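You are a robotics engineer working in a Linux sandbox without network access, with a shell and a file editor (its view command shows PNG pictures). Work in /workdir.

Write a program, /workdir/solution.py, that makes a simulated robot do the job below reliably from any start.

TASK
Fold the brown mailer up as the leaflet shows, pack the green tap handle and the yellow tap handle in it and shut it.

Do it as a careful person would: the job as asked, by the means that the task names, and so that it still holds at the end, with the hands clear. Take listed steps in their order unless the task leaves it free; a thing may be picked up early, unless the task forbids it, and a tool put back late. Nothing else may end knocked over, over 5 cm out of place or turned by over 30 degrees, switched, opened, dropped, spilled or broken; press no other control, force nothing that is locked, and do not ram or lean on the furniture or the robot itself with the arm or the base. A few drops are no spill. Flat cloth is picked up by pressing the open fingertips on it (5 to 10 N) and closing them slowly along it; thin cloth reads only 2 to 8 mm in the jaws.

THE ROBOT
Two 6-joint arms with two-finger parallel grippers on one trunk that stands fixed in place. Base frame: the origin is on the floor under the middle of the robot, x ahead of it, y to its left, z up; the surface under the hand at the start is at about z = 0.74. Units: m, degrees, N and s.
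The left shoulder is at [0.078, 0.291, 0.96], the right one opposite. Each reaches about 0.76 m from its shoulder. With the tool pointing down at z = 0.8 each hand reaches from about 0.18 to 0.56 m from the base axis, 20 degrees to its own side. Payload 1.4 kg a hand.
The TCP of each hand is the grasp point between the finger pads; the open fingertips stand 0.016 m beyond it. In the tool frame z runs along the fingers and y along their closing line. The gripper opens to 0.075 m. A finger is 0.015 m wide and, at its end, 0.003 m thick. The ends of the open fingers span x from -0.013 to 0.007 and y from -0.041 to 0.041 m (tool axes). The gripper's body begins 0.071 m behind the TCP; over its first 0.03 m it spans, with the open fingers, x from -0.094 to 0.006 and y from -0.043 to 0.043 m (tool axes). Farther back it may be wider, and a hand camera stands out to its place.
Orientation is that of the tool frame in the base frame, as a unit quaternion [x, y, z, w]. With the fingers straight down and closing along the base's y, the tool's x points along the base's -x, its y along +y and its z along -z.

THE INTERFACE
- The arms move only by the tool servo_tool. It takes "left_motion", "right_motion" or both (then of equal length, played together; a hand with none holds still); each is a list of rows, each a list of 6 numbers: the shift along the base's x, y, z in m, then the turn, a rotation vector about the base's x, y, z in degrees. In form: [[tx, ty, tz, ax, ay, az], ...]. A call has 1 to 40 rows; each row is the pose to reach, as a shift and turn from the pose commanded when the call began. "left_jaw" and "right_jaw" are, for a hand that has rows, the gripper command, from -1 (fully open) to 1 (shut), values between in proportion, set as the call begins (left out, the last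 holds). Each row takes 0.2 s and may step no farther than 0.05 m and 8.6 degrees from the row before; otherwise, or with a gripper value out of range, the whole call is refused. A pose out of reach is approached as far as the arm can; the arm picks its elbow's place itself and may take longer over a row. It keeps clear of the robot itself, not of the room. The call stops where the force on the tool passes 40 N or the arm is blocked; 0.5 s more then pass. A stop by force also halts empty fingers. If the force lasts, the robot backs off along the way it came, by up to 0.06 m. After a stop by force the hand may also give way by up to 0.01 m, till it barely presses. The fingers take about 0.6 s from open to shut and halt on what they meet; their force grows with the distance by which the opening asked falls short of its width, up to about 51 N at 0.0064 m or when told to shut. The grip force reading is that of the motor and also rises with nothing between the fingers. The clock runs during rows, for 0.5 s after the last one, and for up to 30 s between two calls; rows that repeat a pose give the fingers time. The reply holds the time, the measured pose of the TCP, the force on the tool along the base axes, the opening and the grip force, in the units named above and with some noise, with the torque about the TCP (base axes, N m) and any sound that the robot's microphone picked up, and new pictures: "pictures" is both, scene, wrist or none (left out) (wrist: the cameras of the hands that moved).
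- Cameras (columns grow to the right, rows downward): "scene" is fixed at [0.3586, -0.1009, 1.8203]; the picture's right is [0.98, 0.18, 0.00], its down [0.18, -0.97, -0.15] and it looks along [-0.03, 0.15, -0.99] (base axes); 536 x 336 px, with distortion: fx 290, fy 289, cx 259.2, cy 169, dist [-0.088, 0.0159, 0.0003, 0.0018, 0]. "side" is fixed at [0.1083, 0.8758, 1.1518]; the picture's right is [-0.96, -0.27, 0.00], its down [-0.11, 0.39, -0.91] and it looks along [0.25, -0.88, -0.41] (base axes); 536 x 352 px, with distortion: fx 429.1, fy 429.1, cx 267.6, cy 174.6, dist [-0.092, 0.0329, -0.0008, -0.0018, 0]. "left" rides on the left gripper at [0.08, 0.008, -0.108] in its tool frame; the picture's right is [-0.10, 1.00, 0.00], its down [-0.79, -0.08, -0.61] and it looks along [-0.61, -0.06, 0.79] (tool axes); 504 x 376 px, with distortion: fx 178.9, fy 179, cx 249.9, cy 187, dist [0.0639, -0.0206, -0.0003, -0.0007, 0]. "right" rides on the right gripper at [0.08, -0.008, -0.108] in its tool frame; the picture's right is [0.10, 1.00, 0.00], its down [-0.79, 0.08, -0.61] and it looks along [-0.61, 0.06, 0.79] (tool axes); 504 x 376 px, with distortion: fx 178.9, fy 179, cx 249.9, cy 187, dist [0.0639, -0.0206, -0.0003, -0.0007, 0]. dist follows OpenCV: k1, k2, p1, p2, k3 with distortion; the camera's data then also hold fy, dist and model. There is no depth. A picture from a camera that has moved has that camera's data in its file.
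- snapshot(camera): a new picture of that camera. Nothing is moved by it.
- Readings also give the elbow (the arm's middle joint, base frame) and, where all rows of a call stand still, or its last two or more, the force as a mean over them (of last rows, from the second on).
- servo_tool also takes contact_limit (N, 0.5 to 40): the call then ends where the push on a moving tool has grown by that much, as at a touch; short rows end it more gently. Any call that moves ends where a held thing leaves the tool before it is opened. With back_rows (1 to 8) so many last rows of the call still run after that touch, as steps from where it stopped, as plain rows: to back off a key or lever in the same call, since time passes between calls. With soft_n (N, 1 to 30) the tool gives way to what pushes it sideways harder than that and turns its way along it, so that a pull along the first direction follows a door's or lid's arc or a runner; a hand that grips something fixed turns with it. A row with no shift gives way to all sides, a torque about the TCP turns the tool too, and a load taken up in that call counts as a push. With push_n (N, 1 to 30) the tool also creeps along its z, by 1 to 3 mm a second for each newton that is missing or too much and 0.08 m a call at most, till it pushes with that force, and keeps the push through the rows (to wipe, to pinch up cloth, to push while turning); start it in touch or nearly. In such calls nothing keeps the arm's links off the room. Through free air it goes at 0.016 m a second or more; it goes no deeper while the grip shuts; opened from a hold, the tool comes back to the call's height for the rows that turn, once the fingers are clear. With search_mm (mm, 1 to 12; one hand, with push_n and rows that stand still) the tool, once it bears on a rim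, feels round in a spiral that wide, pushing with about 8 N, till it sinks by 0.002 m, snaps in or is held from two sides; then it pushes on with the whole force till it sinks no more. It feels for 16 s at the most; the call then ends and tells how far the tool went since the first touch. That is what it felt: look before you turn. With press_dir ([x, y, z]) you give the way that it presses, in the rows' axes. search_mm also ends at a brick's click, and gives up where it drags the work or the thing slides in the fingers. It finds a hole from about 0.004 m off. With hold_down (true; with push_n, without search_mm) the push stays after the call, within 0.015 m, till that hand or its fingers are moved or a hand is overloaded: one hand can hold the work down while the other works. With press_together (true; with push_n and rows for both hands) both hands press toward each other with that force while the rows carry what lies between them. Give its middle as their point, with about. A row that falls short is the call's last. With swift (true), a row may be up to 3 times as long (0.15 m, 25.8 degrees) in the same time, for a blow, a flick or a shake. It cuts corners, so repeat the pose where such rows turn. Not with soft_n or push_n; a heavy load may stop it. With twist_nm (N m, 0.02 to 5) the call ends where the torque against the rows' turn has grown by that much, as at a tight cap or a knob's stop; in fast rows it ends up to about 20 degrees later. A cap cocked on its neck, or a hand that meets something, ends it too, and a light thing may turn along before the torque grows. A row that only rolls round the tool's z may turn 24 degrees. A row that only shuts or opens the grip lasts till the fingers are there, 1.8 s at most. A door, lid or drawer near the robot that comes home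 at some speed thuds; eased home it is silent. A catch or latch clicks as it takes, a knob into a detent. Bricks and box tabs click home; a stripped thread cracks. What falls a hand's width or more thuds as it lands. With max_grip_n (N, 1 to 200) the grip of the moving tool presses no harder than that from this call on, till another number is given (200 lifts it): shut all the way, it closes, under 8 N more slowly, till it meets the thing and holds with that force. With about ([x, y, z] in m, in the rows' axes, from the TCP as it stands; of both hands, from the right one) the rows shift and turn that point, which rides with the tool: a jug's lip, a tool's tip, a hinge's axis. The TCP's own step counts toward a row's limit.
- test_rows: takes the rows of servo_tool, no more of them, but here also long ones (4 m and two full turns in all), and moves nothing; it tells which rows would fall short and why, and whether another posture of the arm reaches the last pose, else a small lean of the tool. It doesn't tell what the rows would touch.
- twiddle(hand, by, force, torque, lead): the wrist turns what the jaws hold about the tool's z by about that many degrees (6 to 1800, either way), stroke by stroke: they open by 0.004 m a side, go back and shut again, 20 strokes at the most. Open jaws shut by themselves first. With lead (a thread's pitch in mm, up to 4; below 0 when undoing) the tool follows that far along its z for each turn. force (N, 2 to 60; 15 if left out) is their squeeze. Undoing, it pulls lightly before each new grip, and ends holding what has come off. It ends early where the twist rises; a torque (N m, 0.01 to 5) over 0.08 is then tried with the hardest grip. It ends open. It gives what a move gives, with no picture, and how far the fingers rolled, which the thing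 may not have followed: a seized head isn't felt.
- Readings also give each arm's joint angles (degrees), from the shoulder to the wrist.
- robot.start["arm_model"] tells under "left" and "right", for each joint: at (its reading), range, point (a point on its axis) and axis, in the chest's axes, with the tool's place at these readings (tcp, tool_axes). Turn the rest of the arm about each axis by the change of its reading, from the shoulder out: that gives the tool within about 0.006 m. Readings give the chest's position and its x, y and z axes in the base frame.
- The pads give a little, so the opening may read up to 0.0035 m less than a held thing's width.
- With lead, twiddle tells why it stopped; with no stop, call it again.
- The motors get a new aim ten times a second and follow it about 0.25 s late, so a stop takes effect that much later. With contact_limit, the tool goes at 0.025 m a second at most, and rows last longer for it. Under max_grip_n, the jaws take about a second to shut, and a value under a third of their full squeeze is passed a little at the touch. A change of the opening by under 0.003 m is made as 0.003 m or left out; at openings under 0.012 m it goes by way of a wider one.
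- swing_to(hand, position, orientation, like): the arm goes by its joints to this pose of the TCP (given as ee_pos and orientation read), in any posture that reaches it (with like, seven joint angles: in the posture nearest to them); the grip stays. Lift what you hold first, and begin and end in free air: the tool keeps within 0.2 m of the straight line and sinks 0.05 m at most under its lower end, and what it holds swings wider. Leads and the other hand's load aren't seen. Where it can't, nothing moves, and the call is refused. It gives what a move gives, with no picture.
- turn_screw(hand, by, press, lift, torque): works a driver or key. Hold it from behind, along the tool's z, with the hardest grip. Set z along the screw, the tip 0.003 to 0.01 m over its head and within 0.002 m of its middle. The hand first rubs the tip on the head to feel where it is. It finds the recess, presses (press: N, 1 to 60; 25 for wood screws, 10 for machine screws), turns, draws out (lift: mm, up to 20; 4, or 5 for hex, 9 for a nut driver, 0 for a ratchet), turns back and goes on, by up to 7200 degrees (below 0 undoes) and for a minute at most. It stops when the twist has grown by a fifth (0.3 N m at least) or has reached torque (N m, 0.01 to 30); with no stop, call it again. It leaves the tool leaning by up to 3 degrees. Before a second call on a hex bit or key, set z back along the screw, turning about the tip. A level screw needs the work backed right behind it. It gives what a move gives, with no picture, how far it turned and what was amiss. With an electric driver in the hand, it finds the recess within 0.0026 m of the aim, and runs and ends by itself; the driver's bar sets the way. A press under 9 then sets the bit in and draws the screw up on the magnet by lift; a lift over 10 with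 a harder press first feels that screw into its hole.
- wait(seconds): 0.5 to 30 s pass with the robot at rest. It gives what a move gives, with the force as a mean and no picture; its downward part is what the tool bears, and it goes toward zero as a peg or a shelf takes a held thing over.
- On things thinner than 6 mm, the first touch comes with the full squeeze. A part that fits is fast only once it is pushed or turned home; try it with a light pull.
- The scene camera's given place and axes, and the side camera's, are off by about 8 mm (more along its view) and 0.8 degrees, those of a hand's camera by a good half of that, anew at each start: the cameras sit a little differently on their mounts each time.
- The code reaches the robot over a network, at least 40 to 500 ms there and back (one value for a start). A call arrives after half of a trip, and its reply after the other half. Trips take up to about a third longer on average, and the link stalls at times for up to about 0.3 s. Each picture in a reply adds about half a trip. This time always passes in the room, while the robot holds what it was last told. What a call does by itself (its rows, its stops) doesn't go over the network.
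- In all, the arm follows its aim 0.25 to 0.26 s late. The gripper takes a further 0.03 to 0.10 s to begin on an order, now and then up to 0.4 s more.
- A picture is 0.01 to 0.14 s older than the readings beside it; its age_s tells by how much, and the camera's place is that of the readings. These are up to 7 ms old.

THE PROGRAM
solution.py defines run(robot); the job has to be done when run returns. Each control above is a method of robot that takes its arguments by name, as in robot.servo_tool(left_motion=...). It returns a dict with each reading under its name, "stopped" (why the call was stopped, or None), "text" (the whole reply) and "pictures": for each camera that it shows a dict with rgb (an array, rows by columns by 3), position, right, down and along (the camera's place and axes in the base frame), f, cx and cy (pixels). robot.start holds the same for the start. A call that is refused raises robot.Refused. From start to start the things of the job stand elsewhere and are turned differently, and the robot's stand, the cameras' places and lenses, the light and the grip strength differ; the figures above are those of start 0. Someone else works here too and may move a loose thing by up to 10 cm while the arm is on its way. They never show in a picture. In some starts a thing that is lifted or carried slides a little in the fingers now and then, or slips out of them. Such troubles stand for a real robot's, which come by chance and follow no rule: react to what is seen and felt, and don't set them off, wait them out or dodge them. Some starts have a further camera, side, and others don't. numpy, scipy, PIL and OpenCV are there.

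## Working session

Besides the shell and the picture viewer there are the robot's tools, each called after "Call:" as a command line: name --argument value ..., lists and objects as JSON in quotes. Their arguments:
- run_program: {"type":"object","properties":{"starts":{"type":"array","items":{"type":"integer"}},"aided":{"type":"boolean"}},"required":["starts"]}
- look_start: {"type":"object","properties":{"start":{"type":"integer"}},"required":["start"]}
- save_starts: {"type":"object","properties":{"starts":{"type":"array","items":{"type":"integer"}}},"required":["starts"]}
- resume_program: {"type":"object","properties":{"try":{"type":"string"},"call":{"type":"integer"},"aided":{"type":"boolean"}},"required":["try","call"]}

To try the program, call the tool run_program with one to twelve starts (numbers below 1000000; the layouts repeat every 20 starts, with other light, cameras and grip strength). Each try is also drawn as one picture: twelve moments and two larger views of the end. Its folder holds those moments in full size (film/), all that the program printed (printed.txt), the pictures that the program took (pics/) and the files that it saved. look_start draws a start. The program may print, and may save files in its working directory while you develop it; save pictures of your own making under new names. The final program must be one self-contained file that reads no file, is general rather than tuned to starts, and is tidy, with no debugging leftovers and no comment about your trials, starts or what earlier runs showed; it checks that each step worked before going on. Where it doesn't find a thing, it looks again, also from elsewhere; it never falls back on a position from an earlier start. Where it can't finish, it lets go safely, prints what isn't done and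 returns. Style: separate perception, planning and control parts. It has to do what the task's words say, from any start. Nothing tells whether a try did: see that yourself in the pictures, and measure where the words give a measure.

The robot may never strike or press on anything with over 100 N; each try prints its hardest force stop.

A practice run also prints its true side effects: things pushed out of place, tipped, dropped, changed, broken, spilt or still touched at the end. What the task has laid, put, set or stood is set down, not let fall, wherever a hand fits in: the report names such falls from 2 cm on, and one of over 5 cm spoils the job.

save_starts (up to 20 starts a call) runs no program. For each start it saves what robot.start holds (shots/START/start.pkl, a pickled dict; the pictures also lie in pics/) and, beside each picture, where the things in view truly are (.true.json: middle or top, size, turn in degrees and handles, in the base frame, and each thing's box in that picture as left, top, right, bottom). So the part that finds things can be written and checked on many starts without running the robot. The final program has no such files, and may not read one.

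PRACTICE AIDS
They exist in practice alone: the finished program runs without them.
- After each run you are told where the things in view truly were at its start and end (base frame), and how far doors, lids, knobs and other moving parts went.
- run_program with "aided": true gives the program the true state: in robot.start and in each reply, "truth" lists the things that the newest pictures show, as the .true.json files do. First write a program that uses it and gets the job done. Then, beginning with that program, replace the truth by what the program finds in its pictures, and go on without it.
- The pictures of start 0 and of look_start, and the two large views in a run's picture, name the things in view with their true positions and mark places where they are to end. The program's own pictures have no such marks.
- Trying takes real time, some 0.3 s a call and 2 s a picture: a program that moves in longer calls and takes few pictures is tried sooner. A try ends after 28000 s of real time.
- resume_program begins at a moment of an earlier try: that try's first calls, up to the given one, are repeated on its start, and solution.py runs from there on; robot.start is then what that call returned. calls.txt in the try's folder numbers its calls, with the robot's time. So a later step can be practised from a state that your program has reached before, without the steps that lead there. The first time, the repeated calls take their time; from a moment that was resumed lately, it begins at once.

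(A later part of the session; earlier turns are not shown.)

```bash
cd /workdir; wc -l src/*.py dev/*.py; cat mk.sh; cat src/58_job.py
```

```text
   213 src/10_geometry.py
   162 src/20_kinematics.py
   223 src/30_perception.py
    88 src/32_finding.py
    62 src/35_calibration.py
   184 src/37_tracking.py
    63 src/40_planning.py
    91 src/45_routes.py
   356 src/47_moves.py
   227 src/50_control.py
   166 src/55_bench.py
   490 src/58_job.py
    18 dev/a1.py
    31 dev/a2.py
    19 dev/a3.py
    14 dev/a4.py
    29 dev/a5.py
    10 dev/a6.py
    17 dev/a7.py
    20 dev/a8.py
    14 dev/a9.py
    81 dev/aid.py
  2097 dev/all.py
    28 dev/base.py
    19 dev/d1.py
    13 dev/d10.py
     6 dev/d11.py
    19 dev/d2.py
    13 dev/d3.py
     9 dev/d4.py
     8 dev/d5.py
    12 dev/d6.py
    19 dev/d7.py
    13 dev/d8.py
     8 dev/d9.py
    78 dev/design.py
    55 dev/dry.py
    15 dev/e1.py
    34 dev/e10.py
    24 dev/e11.py
    32 dev/e12.py
    34 dev/e13.py
    23 dev/e14.py
    33 dev/e15.py
    35 dev/e16.py
    27 dev/e17.py
     8 dev/e18.py
    10 dev/e19.py
    25 dev/e2.py
     3 dev/e20.py
    15 dev/e21.py
    26 dev/e22.py
     5 dev/e23.py
    10 dev/e24.py
     7 dev/e25.py
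     5 dev/e26.py
     5 dev/e27.py
    10 dev/e3.py
    29 dev/e4.py
    13 dev/e5.py
    38 dev/e6.py
    27 dev/e7.py
    13 dev/e8.py
    38 dev/e9.py
     9 dev/ed.py
    41 dev/fit0.py
    24 dev/grid.py
    11 dev/h1.py
     9 dev/h2.py
    10 dev/h3.py
    11 dev/h4.py
    10 dev/h5.py
     9 dev/h6.py
    25 dev/kin0.py
    14 dev/l.py
   217 dev/lab.py
    34 dev/lib.py
    62 dev/lib0.py
    76 dev/lid.py
    24 dev/p1.py
    55 dev/rect.py
    10 dev/scan.py
    18 dev/sheet.py
    11 dev/t1.py
    12 dev/t2.py
    17 dev/t3.py
    20 dev/t4.py
    20 dev/t5.py
    17 dev/t6.py
    12 dev/t7.py
    21 dev/t8.py
     8 dev/t9.py
    11 dev/top.py
    13 dev/top2.py
    24 dev/x1.py
    20 dev/x2.py
  6394 total
#!/bin/bash
# mk.sh "python settings" : the dev build
cd /workdir; cat src/[1-5]*.py dev/lib.py dev/aid.py > solution.py; echo "$1" >> solution.py; python3 -c "import ast;ast.parse(open('solution.py').read())"
class Job(Bench):
    """The steps of the job."""

    def find_things(self):
        self.rig.move({hand: [aside(hand)] for hand in HANDS}, jaws=dict.fromkeys(HANDS, JAW_SPAN), free=True)
        self.place = self.search("the mailer", HANDS, lambda view: find_blank(view, (400, 0, 0), (260, 300, 180)), 0.2)

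        def leaflet(view):
            view.hide([carry(self.place, points) for points in PANEL_POINTS.values()], 2)
            return find_leaflet(view)

        self.leaflet = None
        self.leaflet = self.search("the leaflet", HANDS, leaflet, 0.4)
        for colour in HANDLES:
            place, fit = find_handle(self.look("scene"), colour)
            if fit > 0.25:
                self.handles[colour] = place

    def calibrate(self):
        """Measures the errors of the arms and the cameras by looking at the flat blank."""
        self.find_things()
        before = self.place
        middle = planar(np.clip(self.place[0, 3], 320, 400), np.clip(self.place[1, 3], -60, 60), 0)
        views = {hand: [] for hand in HANDS}
        for hand in HANDS:
            for look in CALIBRATION_LOOKS:
                try:
                    self.travel(hand, middle @ MIRROR[hand] @ look @ MIRROR[hand])
                except Unreachable:
                    continue
                views[hand].append(self.rig.look(hand))
            self.step_aside(hand)
        scene = self.rig.look("scene")
        after = find_blank(scene, place_of(before), (120, 120, 30))[0]
        if np.linalg.norm((place_of(after) - place_of(before)) * [1, 1, 4]) > 20:
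            raise Trouble("the mailer has been moved")
        offsets, mounts, self.place = calibrate_arms(self.rig.arms, views, self.place)
        for hand, arm in self.rig.arms.items():
            arm.chain, arm.mount = arm.nominal.corrected(offsets[hand]), mounts[hand]
        self.rig.scene = calibrate_fixed(scene, self.place)
        self.rig.calibrated = True
        correction = self.place @ inverse(after)
        self.leaflet = correction @ self.leaflet
        self.handles = {colour: correction @ place for colour, place in self.handles.items()}

    # ---- the handles ----

    def plan_carry(self, colour, goals):
        """A grasp, and the places by which the handle goes from where it lies to the end of one of the goals."""
        hand, place = HANDLES[colour], self.handles[colour]
        router = self.router(hand, JAW_SPAN, carry(self.leaflet, LEAFLET_POINTS))
        for grasp in handle_grasps():
            for way in sorted((way for goal in goals for way in carrying(place, goal)), key=turning):
                tools = [shifted(place @ grasp, HOVER), place @ grasp] + [stop @ grasp for stop in way]
                if router.allows(self.rig.arms[hand].q, tools + [shifted(tools[-1], HOVER)]):
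                    return grasp, way
        raise Trouble(f"the {colour} handle is out of reach")

    def pick(self, colour, goals):
        """Takes hold of a handle, after a last look at it from just above."""
        hand = HANDLES[colour]
        arm = self.rig.arms[hand]
        for _ in range(5):
            self.locate(colour)
            grasp, way = self.plan_carry(colour, goals)
            tool = self.handles[colour] @ grasp
            if row_count(arm.target, shifted(tool, HOVER), 20, 10) == 1:
                break
            self.travel(hand, shifted(tool, HOVER), JAW_SPAN)
        self.rig.move({hand: [shifted(tool, 28 * UP)]}, jaws={hand: JAW_SPAN}, free=True)
        self.rig.settle(hand)
        self.rig.move({hand: [tool]}, speed=8)
        self.pinch(hand, f"the {colour} handle", HANDLE_WIDTH - 7, HANDLE_WIDTH + 5)
        return grasp, way

    def regauge(self, colour, grasp):
        """The grasp as the hand's camera shows it: a handle may slide in the fingers."""
        hand = HANDLES[colour]
        held = self.rig.arms[hand].pose @ inverse(grasp)
        view, lying = self.rig.look(hand), planar(*place_of(held))
        view.pose = lying @ inverse(held) @ view.pose
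        place, fit = find_handle(view, colour, lying[:3, 3], 90)
        slid = place_of(inverse(lying) @ place)
        return shifted(grasp, (-slid[0], 0, 0)) if fit > 0.33 and abs(slid[2]) < 20 else grasp

    def move_handle(self, colour, goals, release):
        """Carries a handle low over the table, sets it down and lets go by opening the fingers so wide."""
        hand = HANDLES[colour]
        grasp, way = self.pick(colour, goals)
        self.laden.add(hand)
        for stops, speed in ((way[:1], 8), (way[1:12], 20), (way[12:-1], 20), (way[-2:-1], 8)):
            self.rig.move({hand: [stop @ grasp for stop in stops]}, speed=speed)
            if self.rig.arms[hand].opening < HANDLE_WIDTH / 2:
                raise Trouble(f"the {colour} handle has slipped out of the fingers")
            self.handles[colour] = planar(*place_of(stops[-1]))
            grasp = self.regauge(colour, grasp)
        self.rig.settle(hand)
        self.rig.move({hand: [way[-1] @ grasp]}, speed=8)
        self.rig.grip(hand, release)
        self.laden.remove(hand)
        self.rig.move({hand: [shifted(way[-1] @ grasp, way[-1][:3, :3] @ HOVER)]}, speed=12)
        self.locate(colour)

    def parked(self, colour):
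        return colour in self.handles and np.all(
            np.abs(carry(self.handles[colour], HANDLE_POINTS)[:, :2] - berths(HANDLES[colour])[0][-1][:2, 3]) < (110, 45))

    def packed(self, colour):
        return np.all(np.abs(carry(inverse(self.place) @ self.handles[colour], HANDLE_POINTS)[:, :2]) < (64, 100))

    def park_handles(self):
        """Lays the handles beside the room that the folding needs."""
        for colour, hand in HANDLES.items():
            if not self.parked(colour):
                self.move_handle(colour, berths(hand), JAW_SPAN)
                self.step_aside(hand)
            if not self.parked(colour):
                raise Trouble(f"the {colour} handle is not where it was to be laid")

    def pack_handles(self):
        for colour, hand in HANDLES.items():
            self.survey(hand)
            self.locate(colour)
            if not self.packed(colour):
                self.step_aside(*HANDS)
                self.move_handle(colour, packings(hand, self.place), HANDLE_WIDTH + 7)
                self.survey(hand)
            if not self.packed(colour):
                raise Trouble(f"the {colour} handle is not in the box")

    # ---- moving the mailer ----

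    def room_to_leaflet(self):
        """The least x of the leaflet's foot straight ahead of the robot."""
        foot = carry(self.leaflet, LEAFLET_POINTS[LEAFLET_POINTS[:, 2] == 0])
        return foot[np.argsort(np.abs(foot[:, 1]))[:20], 0].min()

    def slide(self, x, yaw=0.0):
        """Slides the mailer to straight ahead of the robot, with its lid pointing away."""
        flat = self.folds["back"] < 10
        for _ in range(12):
            now = place_of(self.place)
            ahead = x if abs(now[2]) < 45 else max(x, self.room_to_leaflet() - BLANK_END - 35)
            goal = planar(ahead, 0 if flat else now[1], yaw)
            if np.linalg.norm((goal - self.place)[:2, 3]) < 8 and abs(now[2] - yaw) < 2.2:
                return
            paths, end = sliding(self.place, goal, flat)
            for hand, path in paths.items():
                self.travel(hand, shifted(path[0].pose, 70 * UP), 0)
            self.rig.move({hand: [shifted(path[0].pose, 8 * UP)] for hand, path in paths.items()}, free=True)
            self.rig.settle(*HANDS)
            self.rig.move({hand: [path[0].pose, *path[:2]] for hand, path in paths.items()}, speed=4)
            self.rig.follow({hand: path[2:-1] + [Step(path[-2].pose, path[0].push)] * 4 for hand, path in paths.items()},
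                            speed=15, most=3, rows=3, gain=(0.8, 0.8, 0))
            self.rig.move({hand: [path[-1], path[-1].pose, shifted(path[-1].pose, 70 * UP)]
                           for hand, path in paths.items()}, speed=12)
            self.place = end
            self.look_out("left")
            self.survey("right")
        raise Trouble("the mailer does not follow the fingertips")

    def square_blank(self):
        self.slide(np.clip(self.room_to_leaflet() - BLANK_END - 14, 312, 345), -2.5)

    # ---- folding ----

    def flick(self, hand, flap):
        """Bends a flat flap up by pushing on its edge with a fingertip, so that it stays a little raised."""
        def nail():
            return carry(self.local(hand, measured=True), (5, JAW_SPAN / 2, TIP_Z)) - [0, flap.edge, 0]

        self.approach(hand, flap.nail(20, 40), JAW_SPAN)
        self.go(hand, [flap.nail(8, 12)], free=True)
        self.rig.settle(hand)
        self.go(hand, [flap.nail(8, -2), flap.nail(8, -2, (0, 0, -2))], speed=3)
        bite, arc = flap.flick(nail()[2])
        self.go(hand, bite, speed=3)
        self.go(hand, arc, speed=3)
        _, beyond, z = nail()
        self.go(hand, [flap.nail(beyond + 3, z + 2), flap.nail(10, z + 8)], speed=8)

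    def scoop(self, hand, flap, what):
        """Gets the lower finger under a raised flap and pinches it."""
        far, near, level, under = flap.scooping(*flap.rim(hand, self.folds))
        self.approach(hand, far, flap.opening)
        self.go(hand, [near], speed=15, free=True)
        self.rig.settle(hand)
        self.go(hand, [level], speed=4, free=True)
        self.rig.settle(hand)
        self.go(hand, [under, flap.grasp], speed=4)
        self.pinch(hand, what)

    def crease_walls(self):
        """Swings the blank up by a wing, first at the front wall's crease and then at the back wall's."""
        worker, holder = "right", "left"
        self.hold(holder, "lid")
        self.survey(worker)
        if self.folds["right wing"] < 10:
            self.flick(worker, WING)
            self.survey(worker, {"right wing": 22})
            self.require("right wing", 8)
        self.scoop(worker, WING, "a wing")
        self.survey(holder, {"right wing": 40})
        if self.folds["front"] < 12:
            self.hold(holder, "front wall")
            grasp = self.local(worker)
            self.go(worker, swinging(grasp, FRONT_X, range(5, 71, 5), 1.5) + swinging(grasp, FRONT_X, range(65, 29, -5)),
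                    speed=12)
            self.let_go(holder)
            self.go(worker, swinging(grasp, FRONT_X, range(25, -1, -5)), speed=12)
            self.survey(holder, {"front": 28})
            self.require("front", 12)
        self.hold(holder, "floor's front")
        self.survey()
        grasp = self.local(worker)
        self.go(worker, swinging(grasp, BACK_X, range(5, 71, 5), 2.2) + swinging(grasp, BACK_X, range(65, 31, -5)),
                speed=8)
        self.rig.grip(worker, 40)
        self.withdraw(worker, back=55)
        self.survey(worker, {"back": 27, "lid": 0, "right wing": 27})
        self.require("back", 12)

    def raise_back_wall(self):
        """Bends the back wall far over, so that it springs back to upright. The holder bends the lid away."""
        worker, holder = "right", "left"
        self.hold(holder, "floor's front")
        under, up, down, over, back = back_wall_moves(np.clip(self.folds["back"] + 0.65 * self.folds["lid"] - 2, 18, 30))
        self.approach(worker, under[0], 0)
        self.go(worker, under, speed=15)
        self.go(worker, up, speed=12)
        self.go(worker, down, speed=8)
        self.follow(worker, over)
        (out, _, spin), point, _, _ = HOLDS["floor's front"]
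        for lean in (2, -12):
            self.go(holder, [touching((out, lean, spin), np.array([*point, CARD]), force=16)], spin=3)
        self.go(worker, back, speed=6)
        self.withdraw(worker, (15, 10, 0), (22, 80, 10), speed=10)
        self.look_out(holder)
        self.survey(worker, {"back": 78, "lid": -40})
        self.require("back", 62)

    def raise_front_wall(self):
        worker, holder = "right", "left"
        self.slide(min(self.room_to_leaflet() - 168, 426))
        self.hold(holder, "floor's back")
        self.survey(worker)
        behind, over, back = front_wall_moves(self.folds["front"])
        self.approach(worker, shifted(behind.pose, (0, 30, 70)), 0)
        self.go(worker, [behind], free=True)
        self.follow(worker, over)
        self.go(worker, back, speed=8)
        self.withdraw(worker, (0, 10, 50))
        self.look_out(holder)
        self.survey(worker, {"front": 78})
        self.require("front", 62)

    def fold_ears(self):
        for worker in ("right", "left"):
            walls = [wall for wall in ("front", "back") if self.folds[f"{worker} {wall} ear"] < 70]
            if walls:
                self.look_out(worker)
                self.hold(OTHER[worker], "floor's side")
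                self.survey(worker)
            for wall in walls:
                fold, back = ear_moves(wall, self.folds[wall] + 5)
                self.approach(worker, shifted(fold[0].pose, (0, 30, 10)), 0)
                self.go(worker, fold[:1], speed=20, free=True)
                self.follow(worker, fold, speed=6, most=2, rows=3)
                self.go(worker, back, speed=8)
                self.withdraw(worker, (0, 60, 60))
                self.survey(worker, {f"{worker} {wall} ear": 87, wall: self.folds[wall] - 3})
                self.require(f"{worker} {wall} ear", 70)

    def raise_side(self, hand):
        """Bends a side's outer wall up, so that it stays half raised."""
        top, outer = f"{hand} top", f"{hand} outer"
        if SIDE_FLAP.rim(hand, self.folds)[1] < 12:
            self.flick(hand, SIDE_FLAP)
            self.survey(hand, {top: 25, f"{hand} inner": 2})
            self.require(top, 8)
        self.scoop(hand, SIDE_FLAP, "a side wall")
        self.go(hand, SIDE_FLAP.raising(), speed=10)
        self.rig.grip(hand, 40)
        self.withdraw(hand, (0, 50, 0), back=45)
        self.survey(hand, {outer: 36, top: 27})
        self.require(outer, 25)

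    def press_ears(self, hand):
        """Presses on the ears on the hand's side and draws them together, which sets the front and back walls upright."""
        walls = np.array([self.folds["front"], self.folds["back"]])
        opening, above = on_ears(*walls, clear=60)
        self.approach(hand, above, opening)
        self.go(hand, [on_ears(*walls, clear=12)[1]], free=True)
        self.rig.settle(hand)
        self.go(hand, [on_ears(*walls, 2)[1], on_ears(*walls, 10)[1]], speed=3)
        self.holds[hand] = "ears"
        for share, inset in ((0.25, 0), (0.5, 1), (0.75, 2), (1, 3)):
            opening, step = on_ears(*(walls + share * (90 - walls)), 15, inset=inset)
            self.go(hand, [step], opening, speed=3)
        for inset in (6, 9, None):
            self.survey(None, {"front": 87, "back": 87})
            walls = self.folds["front"], self.folds["back"]
            if inset is None or min(walls) > 86 or max(walls) > 90.3:
                break
            opening, step = on_ears(90, 90, 15, inset=inset)
            self.go(hand, [step], opening, speed=3)
        self.require("front", 83)
        self.require("back", 83)

    def roll_side(self, hand):
        """Pushes the outer wall up, rolls the inner wall over the ears and presses its tab home."""
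        arm, clicks = self.rig.arms[hand], self.rig.clicks
        behind = SIDE_FLAP.behind(35, clear=6)
        self.approach(hand, shifted(behind.pose, (0, 50, 10)), 0)
        self.rig.settle(hand)
        self.go(hand, [behind] + [SIDE_FLAP.behind(angle, 2) for angle in range(44, 93, 8)], speed=8)
        for opening, step in SIDE_FLAP.rolling():
            self.go(hand, [step], opening, speed=6)
        for _ in range(4):
            self.go(hand, [SIDE_FLAP.astride(10, 28)], 0, speed=6, max_grip_n=200)
            self.rig.grip(hand, 0)
            if arm.opening < 10:
                tool = self.local(hand, measured=True)
                self.go(hand, [tool, Step(tool, -14 * UP)])
                self.rig.grip(hand, 0, max_grip_n=6)
                self.go(hand, [Step(tool, -14 * UP)])
                self.go(hand, [self.local(hand, measured=True)])
            if self.rig.clicks > clicks:
                break
            self.rig.grip(hand, arm.opening + 5)
        else:
            raise Trouble(f"the tab of the {hand} wall does not click home")
        self.rig.grip(hand, 0, max_grip_n=200)
        self.go(hand, [Step(self.local(hand), -10 * UP)])
        self.holds[hand] = "side wall"
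        self.locked |= {name for name in BOX if name.startswith((hand, *(("front", "back") if self.locked else ())))}
        self.folds.update({name: BOX[name] for name in self.locked})

    def roll_first_side(self):
        worker, holder = "left", "right"
        if self.folds["left outer"] < 25:
            self.hold(holder, "floor's side")
            self.raise_side(worker)
        self.look_out(worker)
        self.survey(holder)
        self.press_ears(holder)
        self.roll_side(worker)
        self.let_go(holder)

    def roll_second_side(self):
        worker, holder = "right", "left"
        self.hold_wall(holder, "side wall")
        self.survey(worker)
        if self.folds["right outer"] < 25:
            self.raise_side(worker)
        self.roll_side(worker)
        self.let_go(worker)
        self.look_out(holder)

    # ---- shutting ----

    def lead_box(self, hand, place=None):
        """Slides the box by its near wall, by default to where the other arm reaches the lid best."""
        self.hold_wall(hand, "near wall")
        grip = WALL_GRIPS["near wall"][0]
        self.go(hand, [self.local(hand)])
        self.place = planar(385, -8 * SIDE[hand], 3 * SIDE[hand]) if place is None else place
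        self.follow(hand, [shifted(grip, UP)] * 3, speed=8, most=3)
        self.go(hand, [Step(grip, -10 * UP)])

    def fold_tuck(self):
        worker, holder = "left", "right"
        self.look_out(worker)
        self.survey(holder)
        self.lead_box(holder)
        self.survey(worker)
        hook, grasp, fold = tuck_moves(self.folds["lid"])
        self.approach(worker, shifted(hook[0], (-5, 55, 15)), 50)
        self.rig.settle(worker)
        self.go(worker, hook, speed=10)
        self.go(worker, [grasp], 0, speed=10)
        self.pinch(worker, "the tuck flap")
        self.go(worker, fold, speed=10)
        self.rig.grip(worker, 40)
        self.withdraw(worker, back=60)
        self.survey(worker, {"lid": -14, "tuck": 52})
        self.require("tuck", 35)

    def fold_wing(self, hand):
        """Pushes a wing round and squeezes it flat on the lid, so that it springs back to a right angle."""
        lid = self.folds["lid"]
        self.approach(hand, drawn_back(behind_wing(lid, 0, clear=14).pose, 38), WING_OPENING)
        self.rig.settle(hand)
        self.go(hand, [behind_wing(lid, 0, clear=14), behind_wing(lid, 0)], speed=10)
        for angle in (30, 60, 90, 120, 145):
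            self.follow(hand, [behind_wing(lid, a, min(1 + a / 45, 3.2)) for a in (angle - 20, angle - 10, angle)], most=3)
        for opening, depth in ((34, 8), (18, 4), (0, 3)):
            self.go(hand, [round_wing(lid, depth)], opening, speed=6)
        self.pinch(hand, "a folded wing", 4.0, 9.0)
        self.go(hand, [behind_wing(lid, 140)], WING_OPENING, speed=8)
        self.go(hand, [behind_wing(lid, angle, clear=3) for angle in range(130, 69, -10)], speed=10)
        self.withdraw(hand, back=40)
        self.survey(hand, {f"{hand} wing": 100, "lid": lid - 2})
        self.require(f"{hand} wing", 86)

    def fold_wings(self):
        for worker in HANDS:
            holder = OTHER[worker]
            if self.folds[f"{worker} wing"] < 86:
                if holder not in self.holds:
                    self.survey(worker)
                    self.lead_box(holder)
                    self.survey()
                self.fold_wing(worker)
        self.lead_box("left", planar(362, 0, 0))
        self.let_go("left")

    def shut_lid(self):
        """One hand backs the box while the other leads the tuck flap in behind the front wall."""
        worker, holder = "right", "left"
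        self.survey(worker)
        self.approach(holder, shifted(backstop(clear=16).pose, (0, 60, 10)), 0)
        self.go(holder, [backstop(clear=12)], speed=15)
        self.rig.settle(holder)
        self.go(holder, [backstop(clear=-5)], speed=4)
        self.survey()
        stop, rest = self.local(holder), (self.folds["lid"], self.folds["tuck"])
        self.approach(worker, on_flap(*rest, clear=35), 60)
        self.go(worker, [on_flap(*rest, clear=10)], speed=12, free=True, max_grip_n=9)
        self.rig.settle(worker)
        self.follow(worker, [on_flap(*key) for key in between([(*rest, 0.3), (46, rest[1] + 17, 1.2)], 6)],
                    speed=6, most=2, rows=3)
        self.survey(None, {"lid": 44, "tuck": 63})
        self.require("lid", 34, 60)
        for key in CLASP_KEYS:
            opening, step = clasping(*key)
            paths = {worker: [self.world(worker, step)],
                     holder: [self.world(holder, Step(stop, (-max(step.push[0] - 1, 0), 0, 0)))]}
            self.rig.move(paths, speed=5, jaws={worker: opening})
            self.rig.follow({hand: path * 2 for hand, path in paths.items()}, most=3, rows=1)
        self.survey(None, {"lid": 49, "tuck": 110})
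        self.require("tuck", 95)
        self.follow(worker, [Step(clasping(angle, *key[1:])[1].pose, (2, 0, -3.5))
                             for angle in (51, 53, 55, 55, 57, 59, 59, 61, 63, 64, 64, 64)], most=4)
        self.survey(None, {"lid": 63, "tuck": 111})
        self.require("tuck", 95)
        self.go(holder, [stop])
        for key in PRESS_KEYS:
            self.go(worker, [on_lid(*key)], key[3], speed=4)
        self.withdraw(worker, (0, 0, 80), speed=8)
        self.rig.grip(worker, JAW_SPAN, max_grip_n=200)
        self.withdraw(holder, (15, 10, 0), (15, 70, 20))
        self.survey(worker, {"lid": 90, "tuck": 88})
        self.require("lid", 84)
        self.step_aside(*HANDS)


STEPS = [("find the things and calibrate the arms", Job.calibrate),
         ("lay the handles aside", Job.park_handles), ("square the blank up", Job.square_blank),
         ("crease the front and back walls", Job.crease_walls), ("raise the back wall", Job.raise_back_wall),
         ("raise the front wall", Job.raise_front_wall), ("fold the ears in", Job.fold_ears),
         ("roll the left wall in", Job.roll_first_side), ("roll the right wall in", Job.roll_second_side),
         ("pack the handles", Job.pack_handles), ("fold the tuck flap", Job.fold_tuck),
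         ("fold the wings", Job.fold_wings), ("shut the lid", Job.shut_lid)]

TRIES = 6


def persist(job, what, step):
    """Does a step. After a mishap the hands let go, and it is taken up again from what the pictures show."""
    for attempt in range(1, TRIES + 1):
        try:
            if attempt > 1 and job.rig.calibrated:
                job.take_stock()
            step(job)
            return True
        except (Trouble, job.rig.robot.Refused) as trouble:
            print(f"Try {attempt} to {what}: {trouble}.")
            with suppress(Trouble, job.rig.robot.Refused):
                job.release()
    return False


def run(robot):
    job = Job(Rig(robot))
    for number, (what, step) in enumerate(STEPS):
        if not persist(job, what, step):
            print("Not done: " + "; ".join(what for what, _ in STEPS[number:]) + ".")
            return
    print("The mailer is folded, packed and shut.")
```

```bash
cd /workdir; cat src/55_bench.py; cat dev/aid.py; cat dev/lib.py
```

```text
class Bench:
    """The hands at the table: what is known of the things on it, and moves in the mailer's frame."""

    def __init__(self, rig):
        self.rig = rig
        self.place = self.leaflet = None
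        self.folds = {name: 0.0 for name in PANELS if name != "floor"}
        self.locked = set()
        self.handles = {}
        self.holds = {}
        self.laden = set()

    def world(self, hand, step):
        step, frame = as_step(step), self.place @ MIRROR[hand]
        return Step(frame @ step.pose @ MIRROR[hand], frame[:3, :3] @ step.push)

    def local(self, hand, measured=False):
        """Where a hand is meant to be, or is, in the frame of its moves."""
        arm = self.rig.arms[hand]
        return MIRROR[hand] @ inverse(self.place) @ (arm.pose if measured else arm.target) @ MIRROR[hand]

    def go(self, hand, path, opening=None, **options):
        self.rig.move({hand: [self.world(hand, step) for step in path]},
                      jaws=None if opening is None else {hand: opening}, **options)

    def follow(self, hand, path, **options):
        self.rig.follow({hand: [self.world(hand, step) for step in path]}, **options)

    def withdraw(self, hand, *shifts, back=0.0, speed=15.0):
        """Stops pushing, draws the tool back along its fingers and then shifts it."""
        tool = self.local(hand)
        self.go(hand, [tool, drawn_back(tool, back)] + [shifted(drawn_back(tool, back), s) for s in shifts], speed=speed)

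    def obstacles(self):
        things = [(self.place, mailer_points(self.folds)), (self.leaflet, LEAFLET_POINTS), (np.eye(4), [UP])]
        things += [(place, HANDLE_POINTS) for place in self.handles.values()]
        return np.vstack([carry(place, points) for place, points in things if place is not None])

    def router(self, hand, opening, things):
        arm = self.rig.arms[hand]
        return Router(arm.chain, SIDE[hand], max(arm.opening, opening), things,
                      np.vstack(self.rig.arms[OTHER[hand]].parts))

    def travel(self, hand, tool, opening=None):
        """Takes a hand through free air to a pose in the base frame."""
        self.let_go(hand)
        arm = self.rig.arms[hand]
        if opening in (None, JAW_SPAN) and arm.opening > 70 and row_count(arm.target, tool, 10, 3) == 1:
            return
        path = self.router(hand, opening or 0.0, self.obstacles()).plan(arm.goal, tool)
        self.rig.move({hand: path}, speed=40, spin=8, jaws=None if opening is None else {hand: opening}, free=True)

    def approach(self, hand, step, opening=None):
        self.travel(hand, self.world(hand, step).pose, opening)

    def step_aside(self, *hands):
        for hand in hands:
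            self.travel(hand, aside(hand), JAW_SPAN)

    def look(self, camera):
        """A picture, with the arms and the leaflet left out of account."""
        view = self.rig.look(camera)
        if self.leaflet is not None:
            view.hide([carry(self.leaflet, LEAFLET_POINTS)], 6)
        return view

    def search(self, what, hands, finder, least):
        """What a finder makes out with this least fit, in pictures from more and more places."""
        place, fit = finder(self.look("scene"))
        for hand in hands:
            for viewpoint in searching(hand):
                if fit < least:
                    self.travel(hand, viewpoint, JAW_SPAN)
                    place, fit = finder(self.look(hand))
        if fit < least:
            raise Trouble(f"{what} is nowhere to be seen")
        return place

    def locate(self, colour):
        """Finds a handle, first with its own hand's camera near where it was and then anywhere."""
        hand, fit = HANDLES[colour], 0.0
        if colour in self.handles:
            place, fit = find_handle(self.look(hand), colour, self.handles[colour][:3, 3])
        if fit < 0.33:
            place = self.search(f"the {colour} handle", [hand], lambda view: find_handle(view, colour), 0.33)
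        self.handles[colour] = place

    def look_out(self, hand):
        self.travel(hand, lookout(hand, self.place), JAW_SPAN)

    def measure(self, views, doubtful):
        place, folds, fit = track(views, self.place, self.folds, doubtful, self.locked)
        if fit < 50:
            raise Trouble("the pictures do not show the mailer as it should be")
        self.place, self.folds = place, folds

    def survey(self, looker=None, expected=None):
        """Measures the mailer's place and folds anew. A free hand may go to where it sees it well."""
        self.folds.update(expected or {})
        if looker:
            self.look_out(looker)
        self.measure([self.look(camera) for camera in ("scene", *HANDS)], list(expected or {}))

    def take_stock(self):
        """Measures the mailer with all of its folds in doubt."""
        self.look_out("left")
        self.survey("right", self.folds)

    def hold(self, hand, spot):
        """Presses the mailer on the table with a hand's fingertips."""
        if self.holds.get(hand) == spot:
            return
        lean, point, force, opening = HOLDS[spot]
        point = np.array([*point, CARD])
        self.approach(hand, touching(lean, point, clear=70), opening)
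        self.go(hand, [touching(lean, point, clear=9)], free=True)
        self.rig.settle(hand)
        self.go(hand, [touching(lean, point), touching(lean, point, force=force)], speed=3)
        self.holds[hand] = spot

    def hold_wall(self, hand, wall):
        """Pinches a wall of the box and presses it on the table."""
        if self.holds.get(hand) == wall:
            return
        grip, thickest = WALL_GRIPS[wall]
        self.approach(hand, shifted(grip, (0, 0, 48)), 36)
        self.rig.settle(hand)
        self.go(hand, [grip], speed=10)
        self.pinch(hand, f"the {wall}", 1.0, thickest)
        self.go(hand, [Step(grip, -10 * UP)])
        self.holds[hand] = wall

    def let_go(self, hand):
        spot = self.holds.pop(hand, None)
        if spot in WALL_GRIPS:
            self.go(hand, [self.local(hand)])
            self.rig.grip(hand, 30)
        if spot:
            self.withdraw(hand, (0, 0, 65))

    def pinch(self, hand, what, thinnest=1.0, thickest=4.5):
        self.rig.grip(hand, 0)
        if not thinnest < self.rig.arms[hand].opening < thickest:
            raise Trouble(f"the {hand} fingers did not get hold of {what}")

    def require(self, fold, low, high=180.0):
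        if not low < self.folds[fold] < high:
            raise Trouble(f"the crease of the {fold} stands at {self.folds[fold]:.0f} degrees")

    def release(self):
        """Gets both hands off whatever they are at."""
        for hand in sorted(HANDS, key=self.holds.__contains__):
            arm = self.rig.arms[hand]
            if hand in self.holds:
                self.let_go(hand)
            elif arm.pose[2, 3] < TABLE_Z + 190:
                self.rig.move({hand: [arm.pose]})
                if hand in self.laden and arm.opening > HANDLE_WIDTH / 2:
                    self.rig.move({hand: [shifted(arm.pose, (TABLE_Z + 5 - carry(arm.pose, TIP)[2]) * UP)]}, speed=8)
                self.laden.discard(hand)
                self.rig.grip(hand, arm.opening + 20 * (arm.opening > 1), max_grip_n=200)
                self.rig.move({hand: [drawn_back(arm.target, 60)]}, speed=10)
            self.rig.anchor(hand)
        self.step_aside(*HANDS)


class Spy:
    """keeps the newest pictures and truth"""
    def __init__(s,robot): s.r=robot;s.start=robot.start;s.Refused=robot.Refused;s.pics={};s.T={};s.calls=0;s.t=0
    def __getattr__(s,n):
        def f(**k):
            r=getattr(s.r,n)(**k);s.calls+=1;s.t=r.get('time_s',s.t)
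            if n=='snapshot':
                c=k['camera'];p=dict(r['pictures'][c]);p['rgb']=cv2.imencode('.png',np.asarray(p['rgb'],np.uint8))[1];s.pics[c]=p;s.T.update(truth(r))
            elif r.get('stopped'): print('  STOP',r['stopped'][:100])
            elif 'out of reach' in r['text']: print('  REACH',[l for l in r['text'].split('\n') if 'reach' in l])
            return r
        return f
def short(folds,was=None):
    return ' '.join(f"{AB[k]}={a:.0f}" for k,a in folds.items() if abs(a-(was or {}).get(k,0))>(1.6 if was else .6))
def caller():
    fs=[f.name for f in traceback.extract_stack() if hasattr(Job,f.name) and f.name not in('survey','measure','look','go','follow','__init__')]
    return fs[-1] if fs else '?'
class Aided(Job):
    C=np.eye(4);n=0;last={}
    def log(s,kind,**d):
        spy=s.rig.robot;s.n+=1
        pickle.dump(dict(kind=kind,by=caller(),job=plain(s),pics=dict(spy.pics),T=dict(spy.T),**d),open('log%03d.pkl'%s.n,'wb'));spy.pics={};spy.T={}
    def calibrate(s):
        spy=s.rig.robot;look=s.rig.look;V=[]
        def keep(c): v=look(c);V.append((c,spy.pics[c],v.joints,v.opening));return v
        s.rig.look=keep;before=plain(s.place)
        try: Job.calibrate(s)
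        finally: del s.rig.look;s.log('cal',views=V,before=before)
        s.rig.look('scene')
        if 'brown mailer' in spy.T:
            t=true_place(spy.T);s.C=s.place@inverse(t);print('cal: place off',place_of(s.place)-place_of(t),'leaflet',place_of(s.leaflet))
    def measure(s,views,changed):
        spy=s.rig.robot;T=dict(spy.T);s.log('survey',changed=changed);F=true_folds(T);was=s.place
        s.folds.update(F);s.seen=list(F)
        if 'brown mailer' in T: s.place=s.C@true_place(T)
        print(f"{s.n} {caller()} c{spy.calls} {place_of(s.place).round(1).tolist()} d{(place_of(s.place)-place_of(was)).round().astype(int).tolist()}",short(F,s.last));s.last={**s.last,**F}
    def peek(s,hand,force=False):
        if caller() not in TRACE and not force: return
        spy=s.rig.robot;spy.T={}
        for c in PEEK or (hand,): spy.snapshot(camera=c)
        F=true_folds(spy.T);P=place_of(inverse(s.place)@s.C@true_place(spy.T)).round() if 'brown mailer' in spy.T else np.zeros(3)
        I=lambda v:','.join(str(int(round(x))) for x in v);a=s.rig.arms[hand]
        print(f'  c{spy.calls}',hand[0],I(carry(s.local(hand,True),TIP)),'m'+I(a.miss),'p'+I(a.push),f'o{a.opening:.0f}','box'+I(P) if np.abs(P).max()>0 else '',short(F,s.last));s.last={**s.last,**F}
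    def require(s,f,*a):
        if f not in s.seen: print('  (no truth for',f+')')
        Job.require(s,f,*a)
    def go(s,hand,*a,**k):
        Job.go(s,hand,*a,**k)
        if hand in GOES: s.peek(hand)
    def follow(s,hand,*a,**k): Job.follow(s,hand,*a,**k);s.peek(hand)
    def locate(s,c):
        Job.locate(s,c);T=s.rig.robot.T.get(c+' tap handle');s.log('handle',colour=c)
        if T: print(f'{s.n} {c}',place_of(s.handles[c]).round().tolist(),'off',wrap(place_of(s.handles[c])-place_of(s.C@planar(T['centre'][0]*1000,T['centre'][1]*1000,T['yaw']))).round(1).tolist())
    def pinch(s,hand,what,*a):
        try: Job.pinch(s,hand,what,*a)
        finally: print('  pinch',what,round(s.rig.arms[hand].opening,1))
    def release(s):
        e=sys.exc_info()[1];print('  at',[f'{f.name}:{f.lineno}' for f in traceback.extract_tb(e.__traceback__)][1:]) if e else 0
        spy=s.rig.robot;spy.T={}
        for c in ('scene',*HANDS): spy.snapshot(camera=c)
        print('  state',short(true_folds(spy.T)));s.log('fail');Job.release(s)
import sys,builtins
def print(*a):
    line=' '.join(map(str,a));open('log.txt','a').write(line+'\n')
    if line.startswith(('Try','END','TROUBLE','CRASH')): builtins.print(line[:110])
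TRACE=();PEEK=HANDS;GOES=HANDS;RESUME=None;UNTIL=99
def run(robot):
    spy=Spy(robot);first=0
    if RESUME:
        d=pickle.load(open('/workdir/runs/%s/step%02d.pkl'%RESUME,'rb'));job=unplain(d['job']);job.rig.robot=spy;first=RESUME[1];spy.calls=d['calls']
    else: job=Aided(Rig(spy))
    for k,(what,step) in list(enumerate(STEPS))[first:UNTIL]:
        if k>first:
            job.rig.call('wait',seconds=0.5);pickle.dump(dict(job=plain(job),calls=spy.calls),open('step%02d.pkl'%k,'wb'))
        print(f'== {k} {what} call {spy.calls} t {spy.t:.0f}')
        try: persist(job,what,getattr(Aided,step.__name__))
        except Trouble as e:
            print('TROUBLE',k,e,[f'{f.name}:{f.lineno}' for f in traceback.extract_tb(e.__traceback__)][1:]);return
        except Exception as e:
            print('CRASH',k,repr(e));print(traceback.format_exc());return
    print('END t',spy.t)
import pickle, os, time, traceback
np.set_printoptions(precision=2,suppress=True,linewidth=200)
def truth(r):
    return {t['name'].replace('brown mailer ',''):t for t in r.get('truth',[])}
TN={'back':'back wall','front':'front wall','lid':'lid','tuck':'tuck flap'};AB={'back':'B','front':'F','lid':'lid','tuck':'tuck'}
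for s_,S_ in(('left','L'),('right','R')):
    for a_,b_,c_ in(('back ear','back ear','be'),('front ear','front ear','fe'),('outer','outer wall','o'),('top','wall top','t'),('inner','inner wall','i'),('wing','lid wing','w')):
        TN[f'{s_} {a_}']=f'{s_} {b_}';AB[f'{s_} {a_}']=S_+c_
def true_folds(T): return {k:T[n]['now'] for k,n in TN.items() if n in T}
def true_place(T):
    m=T['brown mailer']; return planar(m['centre'][0]*1000,m['centre'][1]*1000,m['yaw']+90)
def plain(x):
    if isinstance(x,dict): return {k:plain(v) for k,v in x.items()}
    if isinstance(x,(list,tuple)): return type(x)(plain(v) for v in x)
    if type(x).__name__ in('Job','Aided','Rig','Arm','Chain','Belief'): return {'__class':type(x).__name__,**{k:plain(v) for k,v in x.__dict__.items() if k!='robot'}}
    return x
def unplain(x):
    if isinstance(x,dict):
        d={k:unplain(v) for k,v in x.items()}
        if '__class' in d:
            c=globals()[d.pop('__class')];o=c.__new__(c);o.__dict__=d
            if 'offsets' in d: o.nominal=o.chain;o.chain=o.chain.corrected(d.pop('offsets'))
            return o
        return d
    if isinstance(x,(list,tuple)): return type(x)(unplain(v) for v in x)
    return x
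def overlay(v,M,folds={},scale=1):
    im=cv2.resize(np.uint8(np.clip(v.rgb[...,::-1],0,255)*(0.7+0.3*v.clear[...,None])),None,fx=scale,fy=scale,interpolation=cv2.INTER_CUBIC)
    for k,t in panel_poses(folds).items():
        c=np.array([[*p[:2],CARD/2] for p in PANELS[k][3]]);c=np.vstack([c,c[:1]])
        pts=np.vstack([np.linspace(a,b,max(2,int(np.linalg.norm(a-b)/3))) for a,b in zip(c,c[1:])])
        w=carry(M@t,pts);w=w[carry(inverse(v.pose),w)[:,2]>20]
        for p in (v.project(w)+0.5)*scale-0.5: cv2.circle(im,(int(round(p[0])),int(round(p[1]))),0,(255,255,0))
    return im
```

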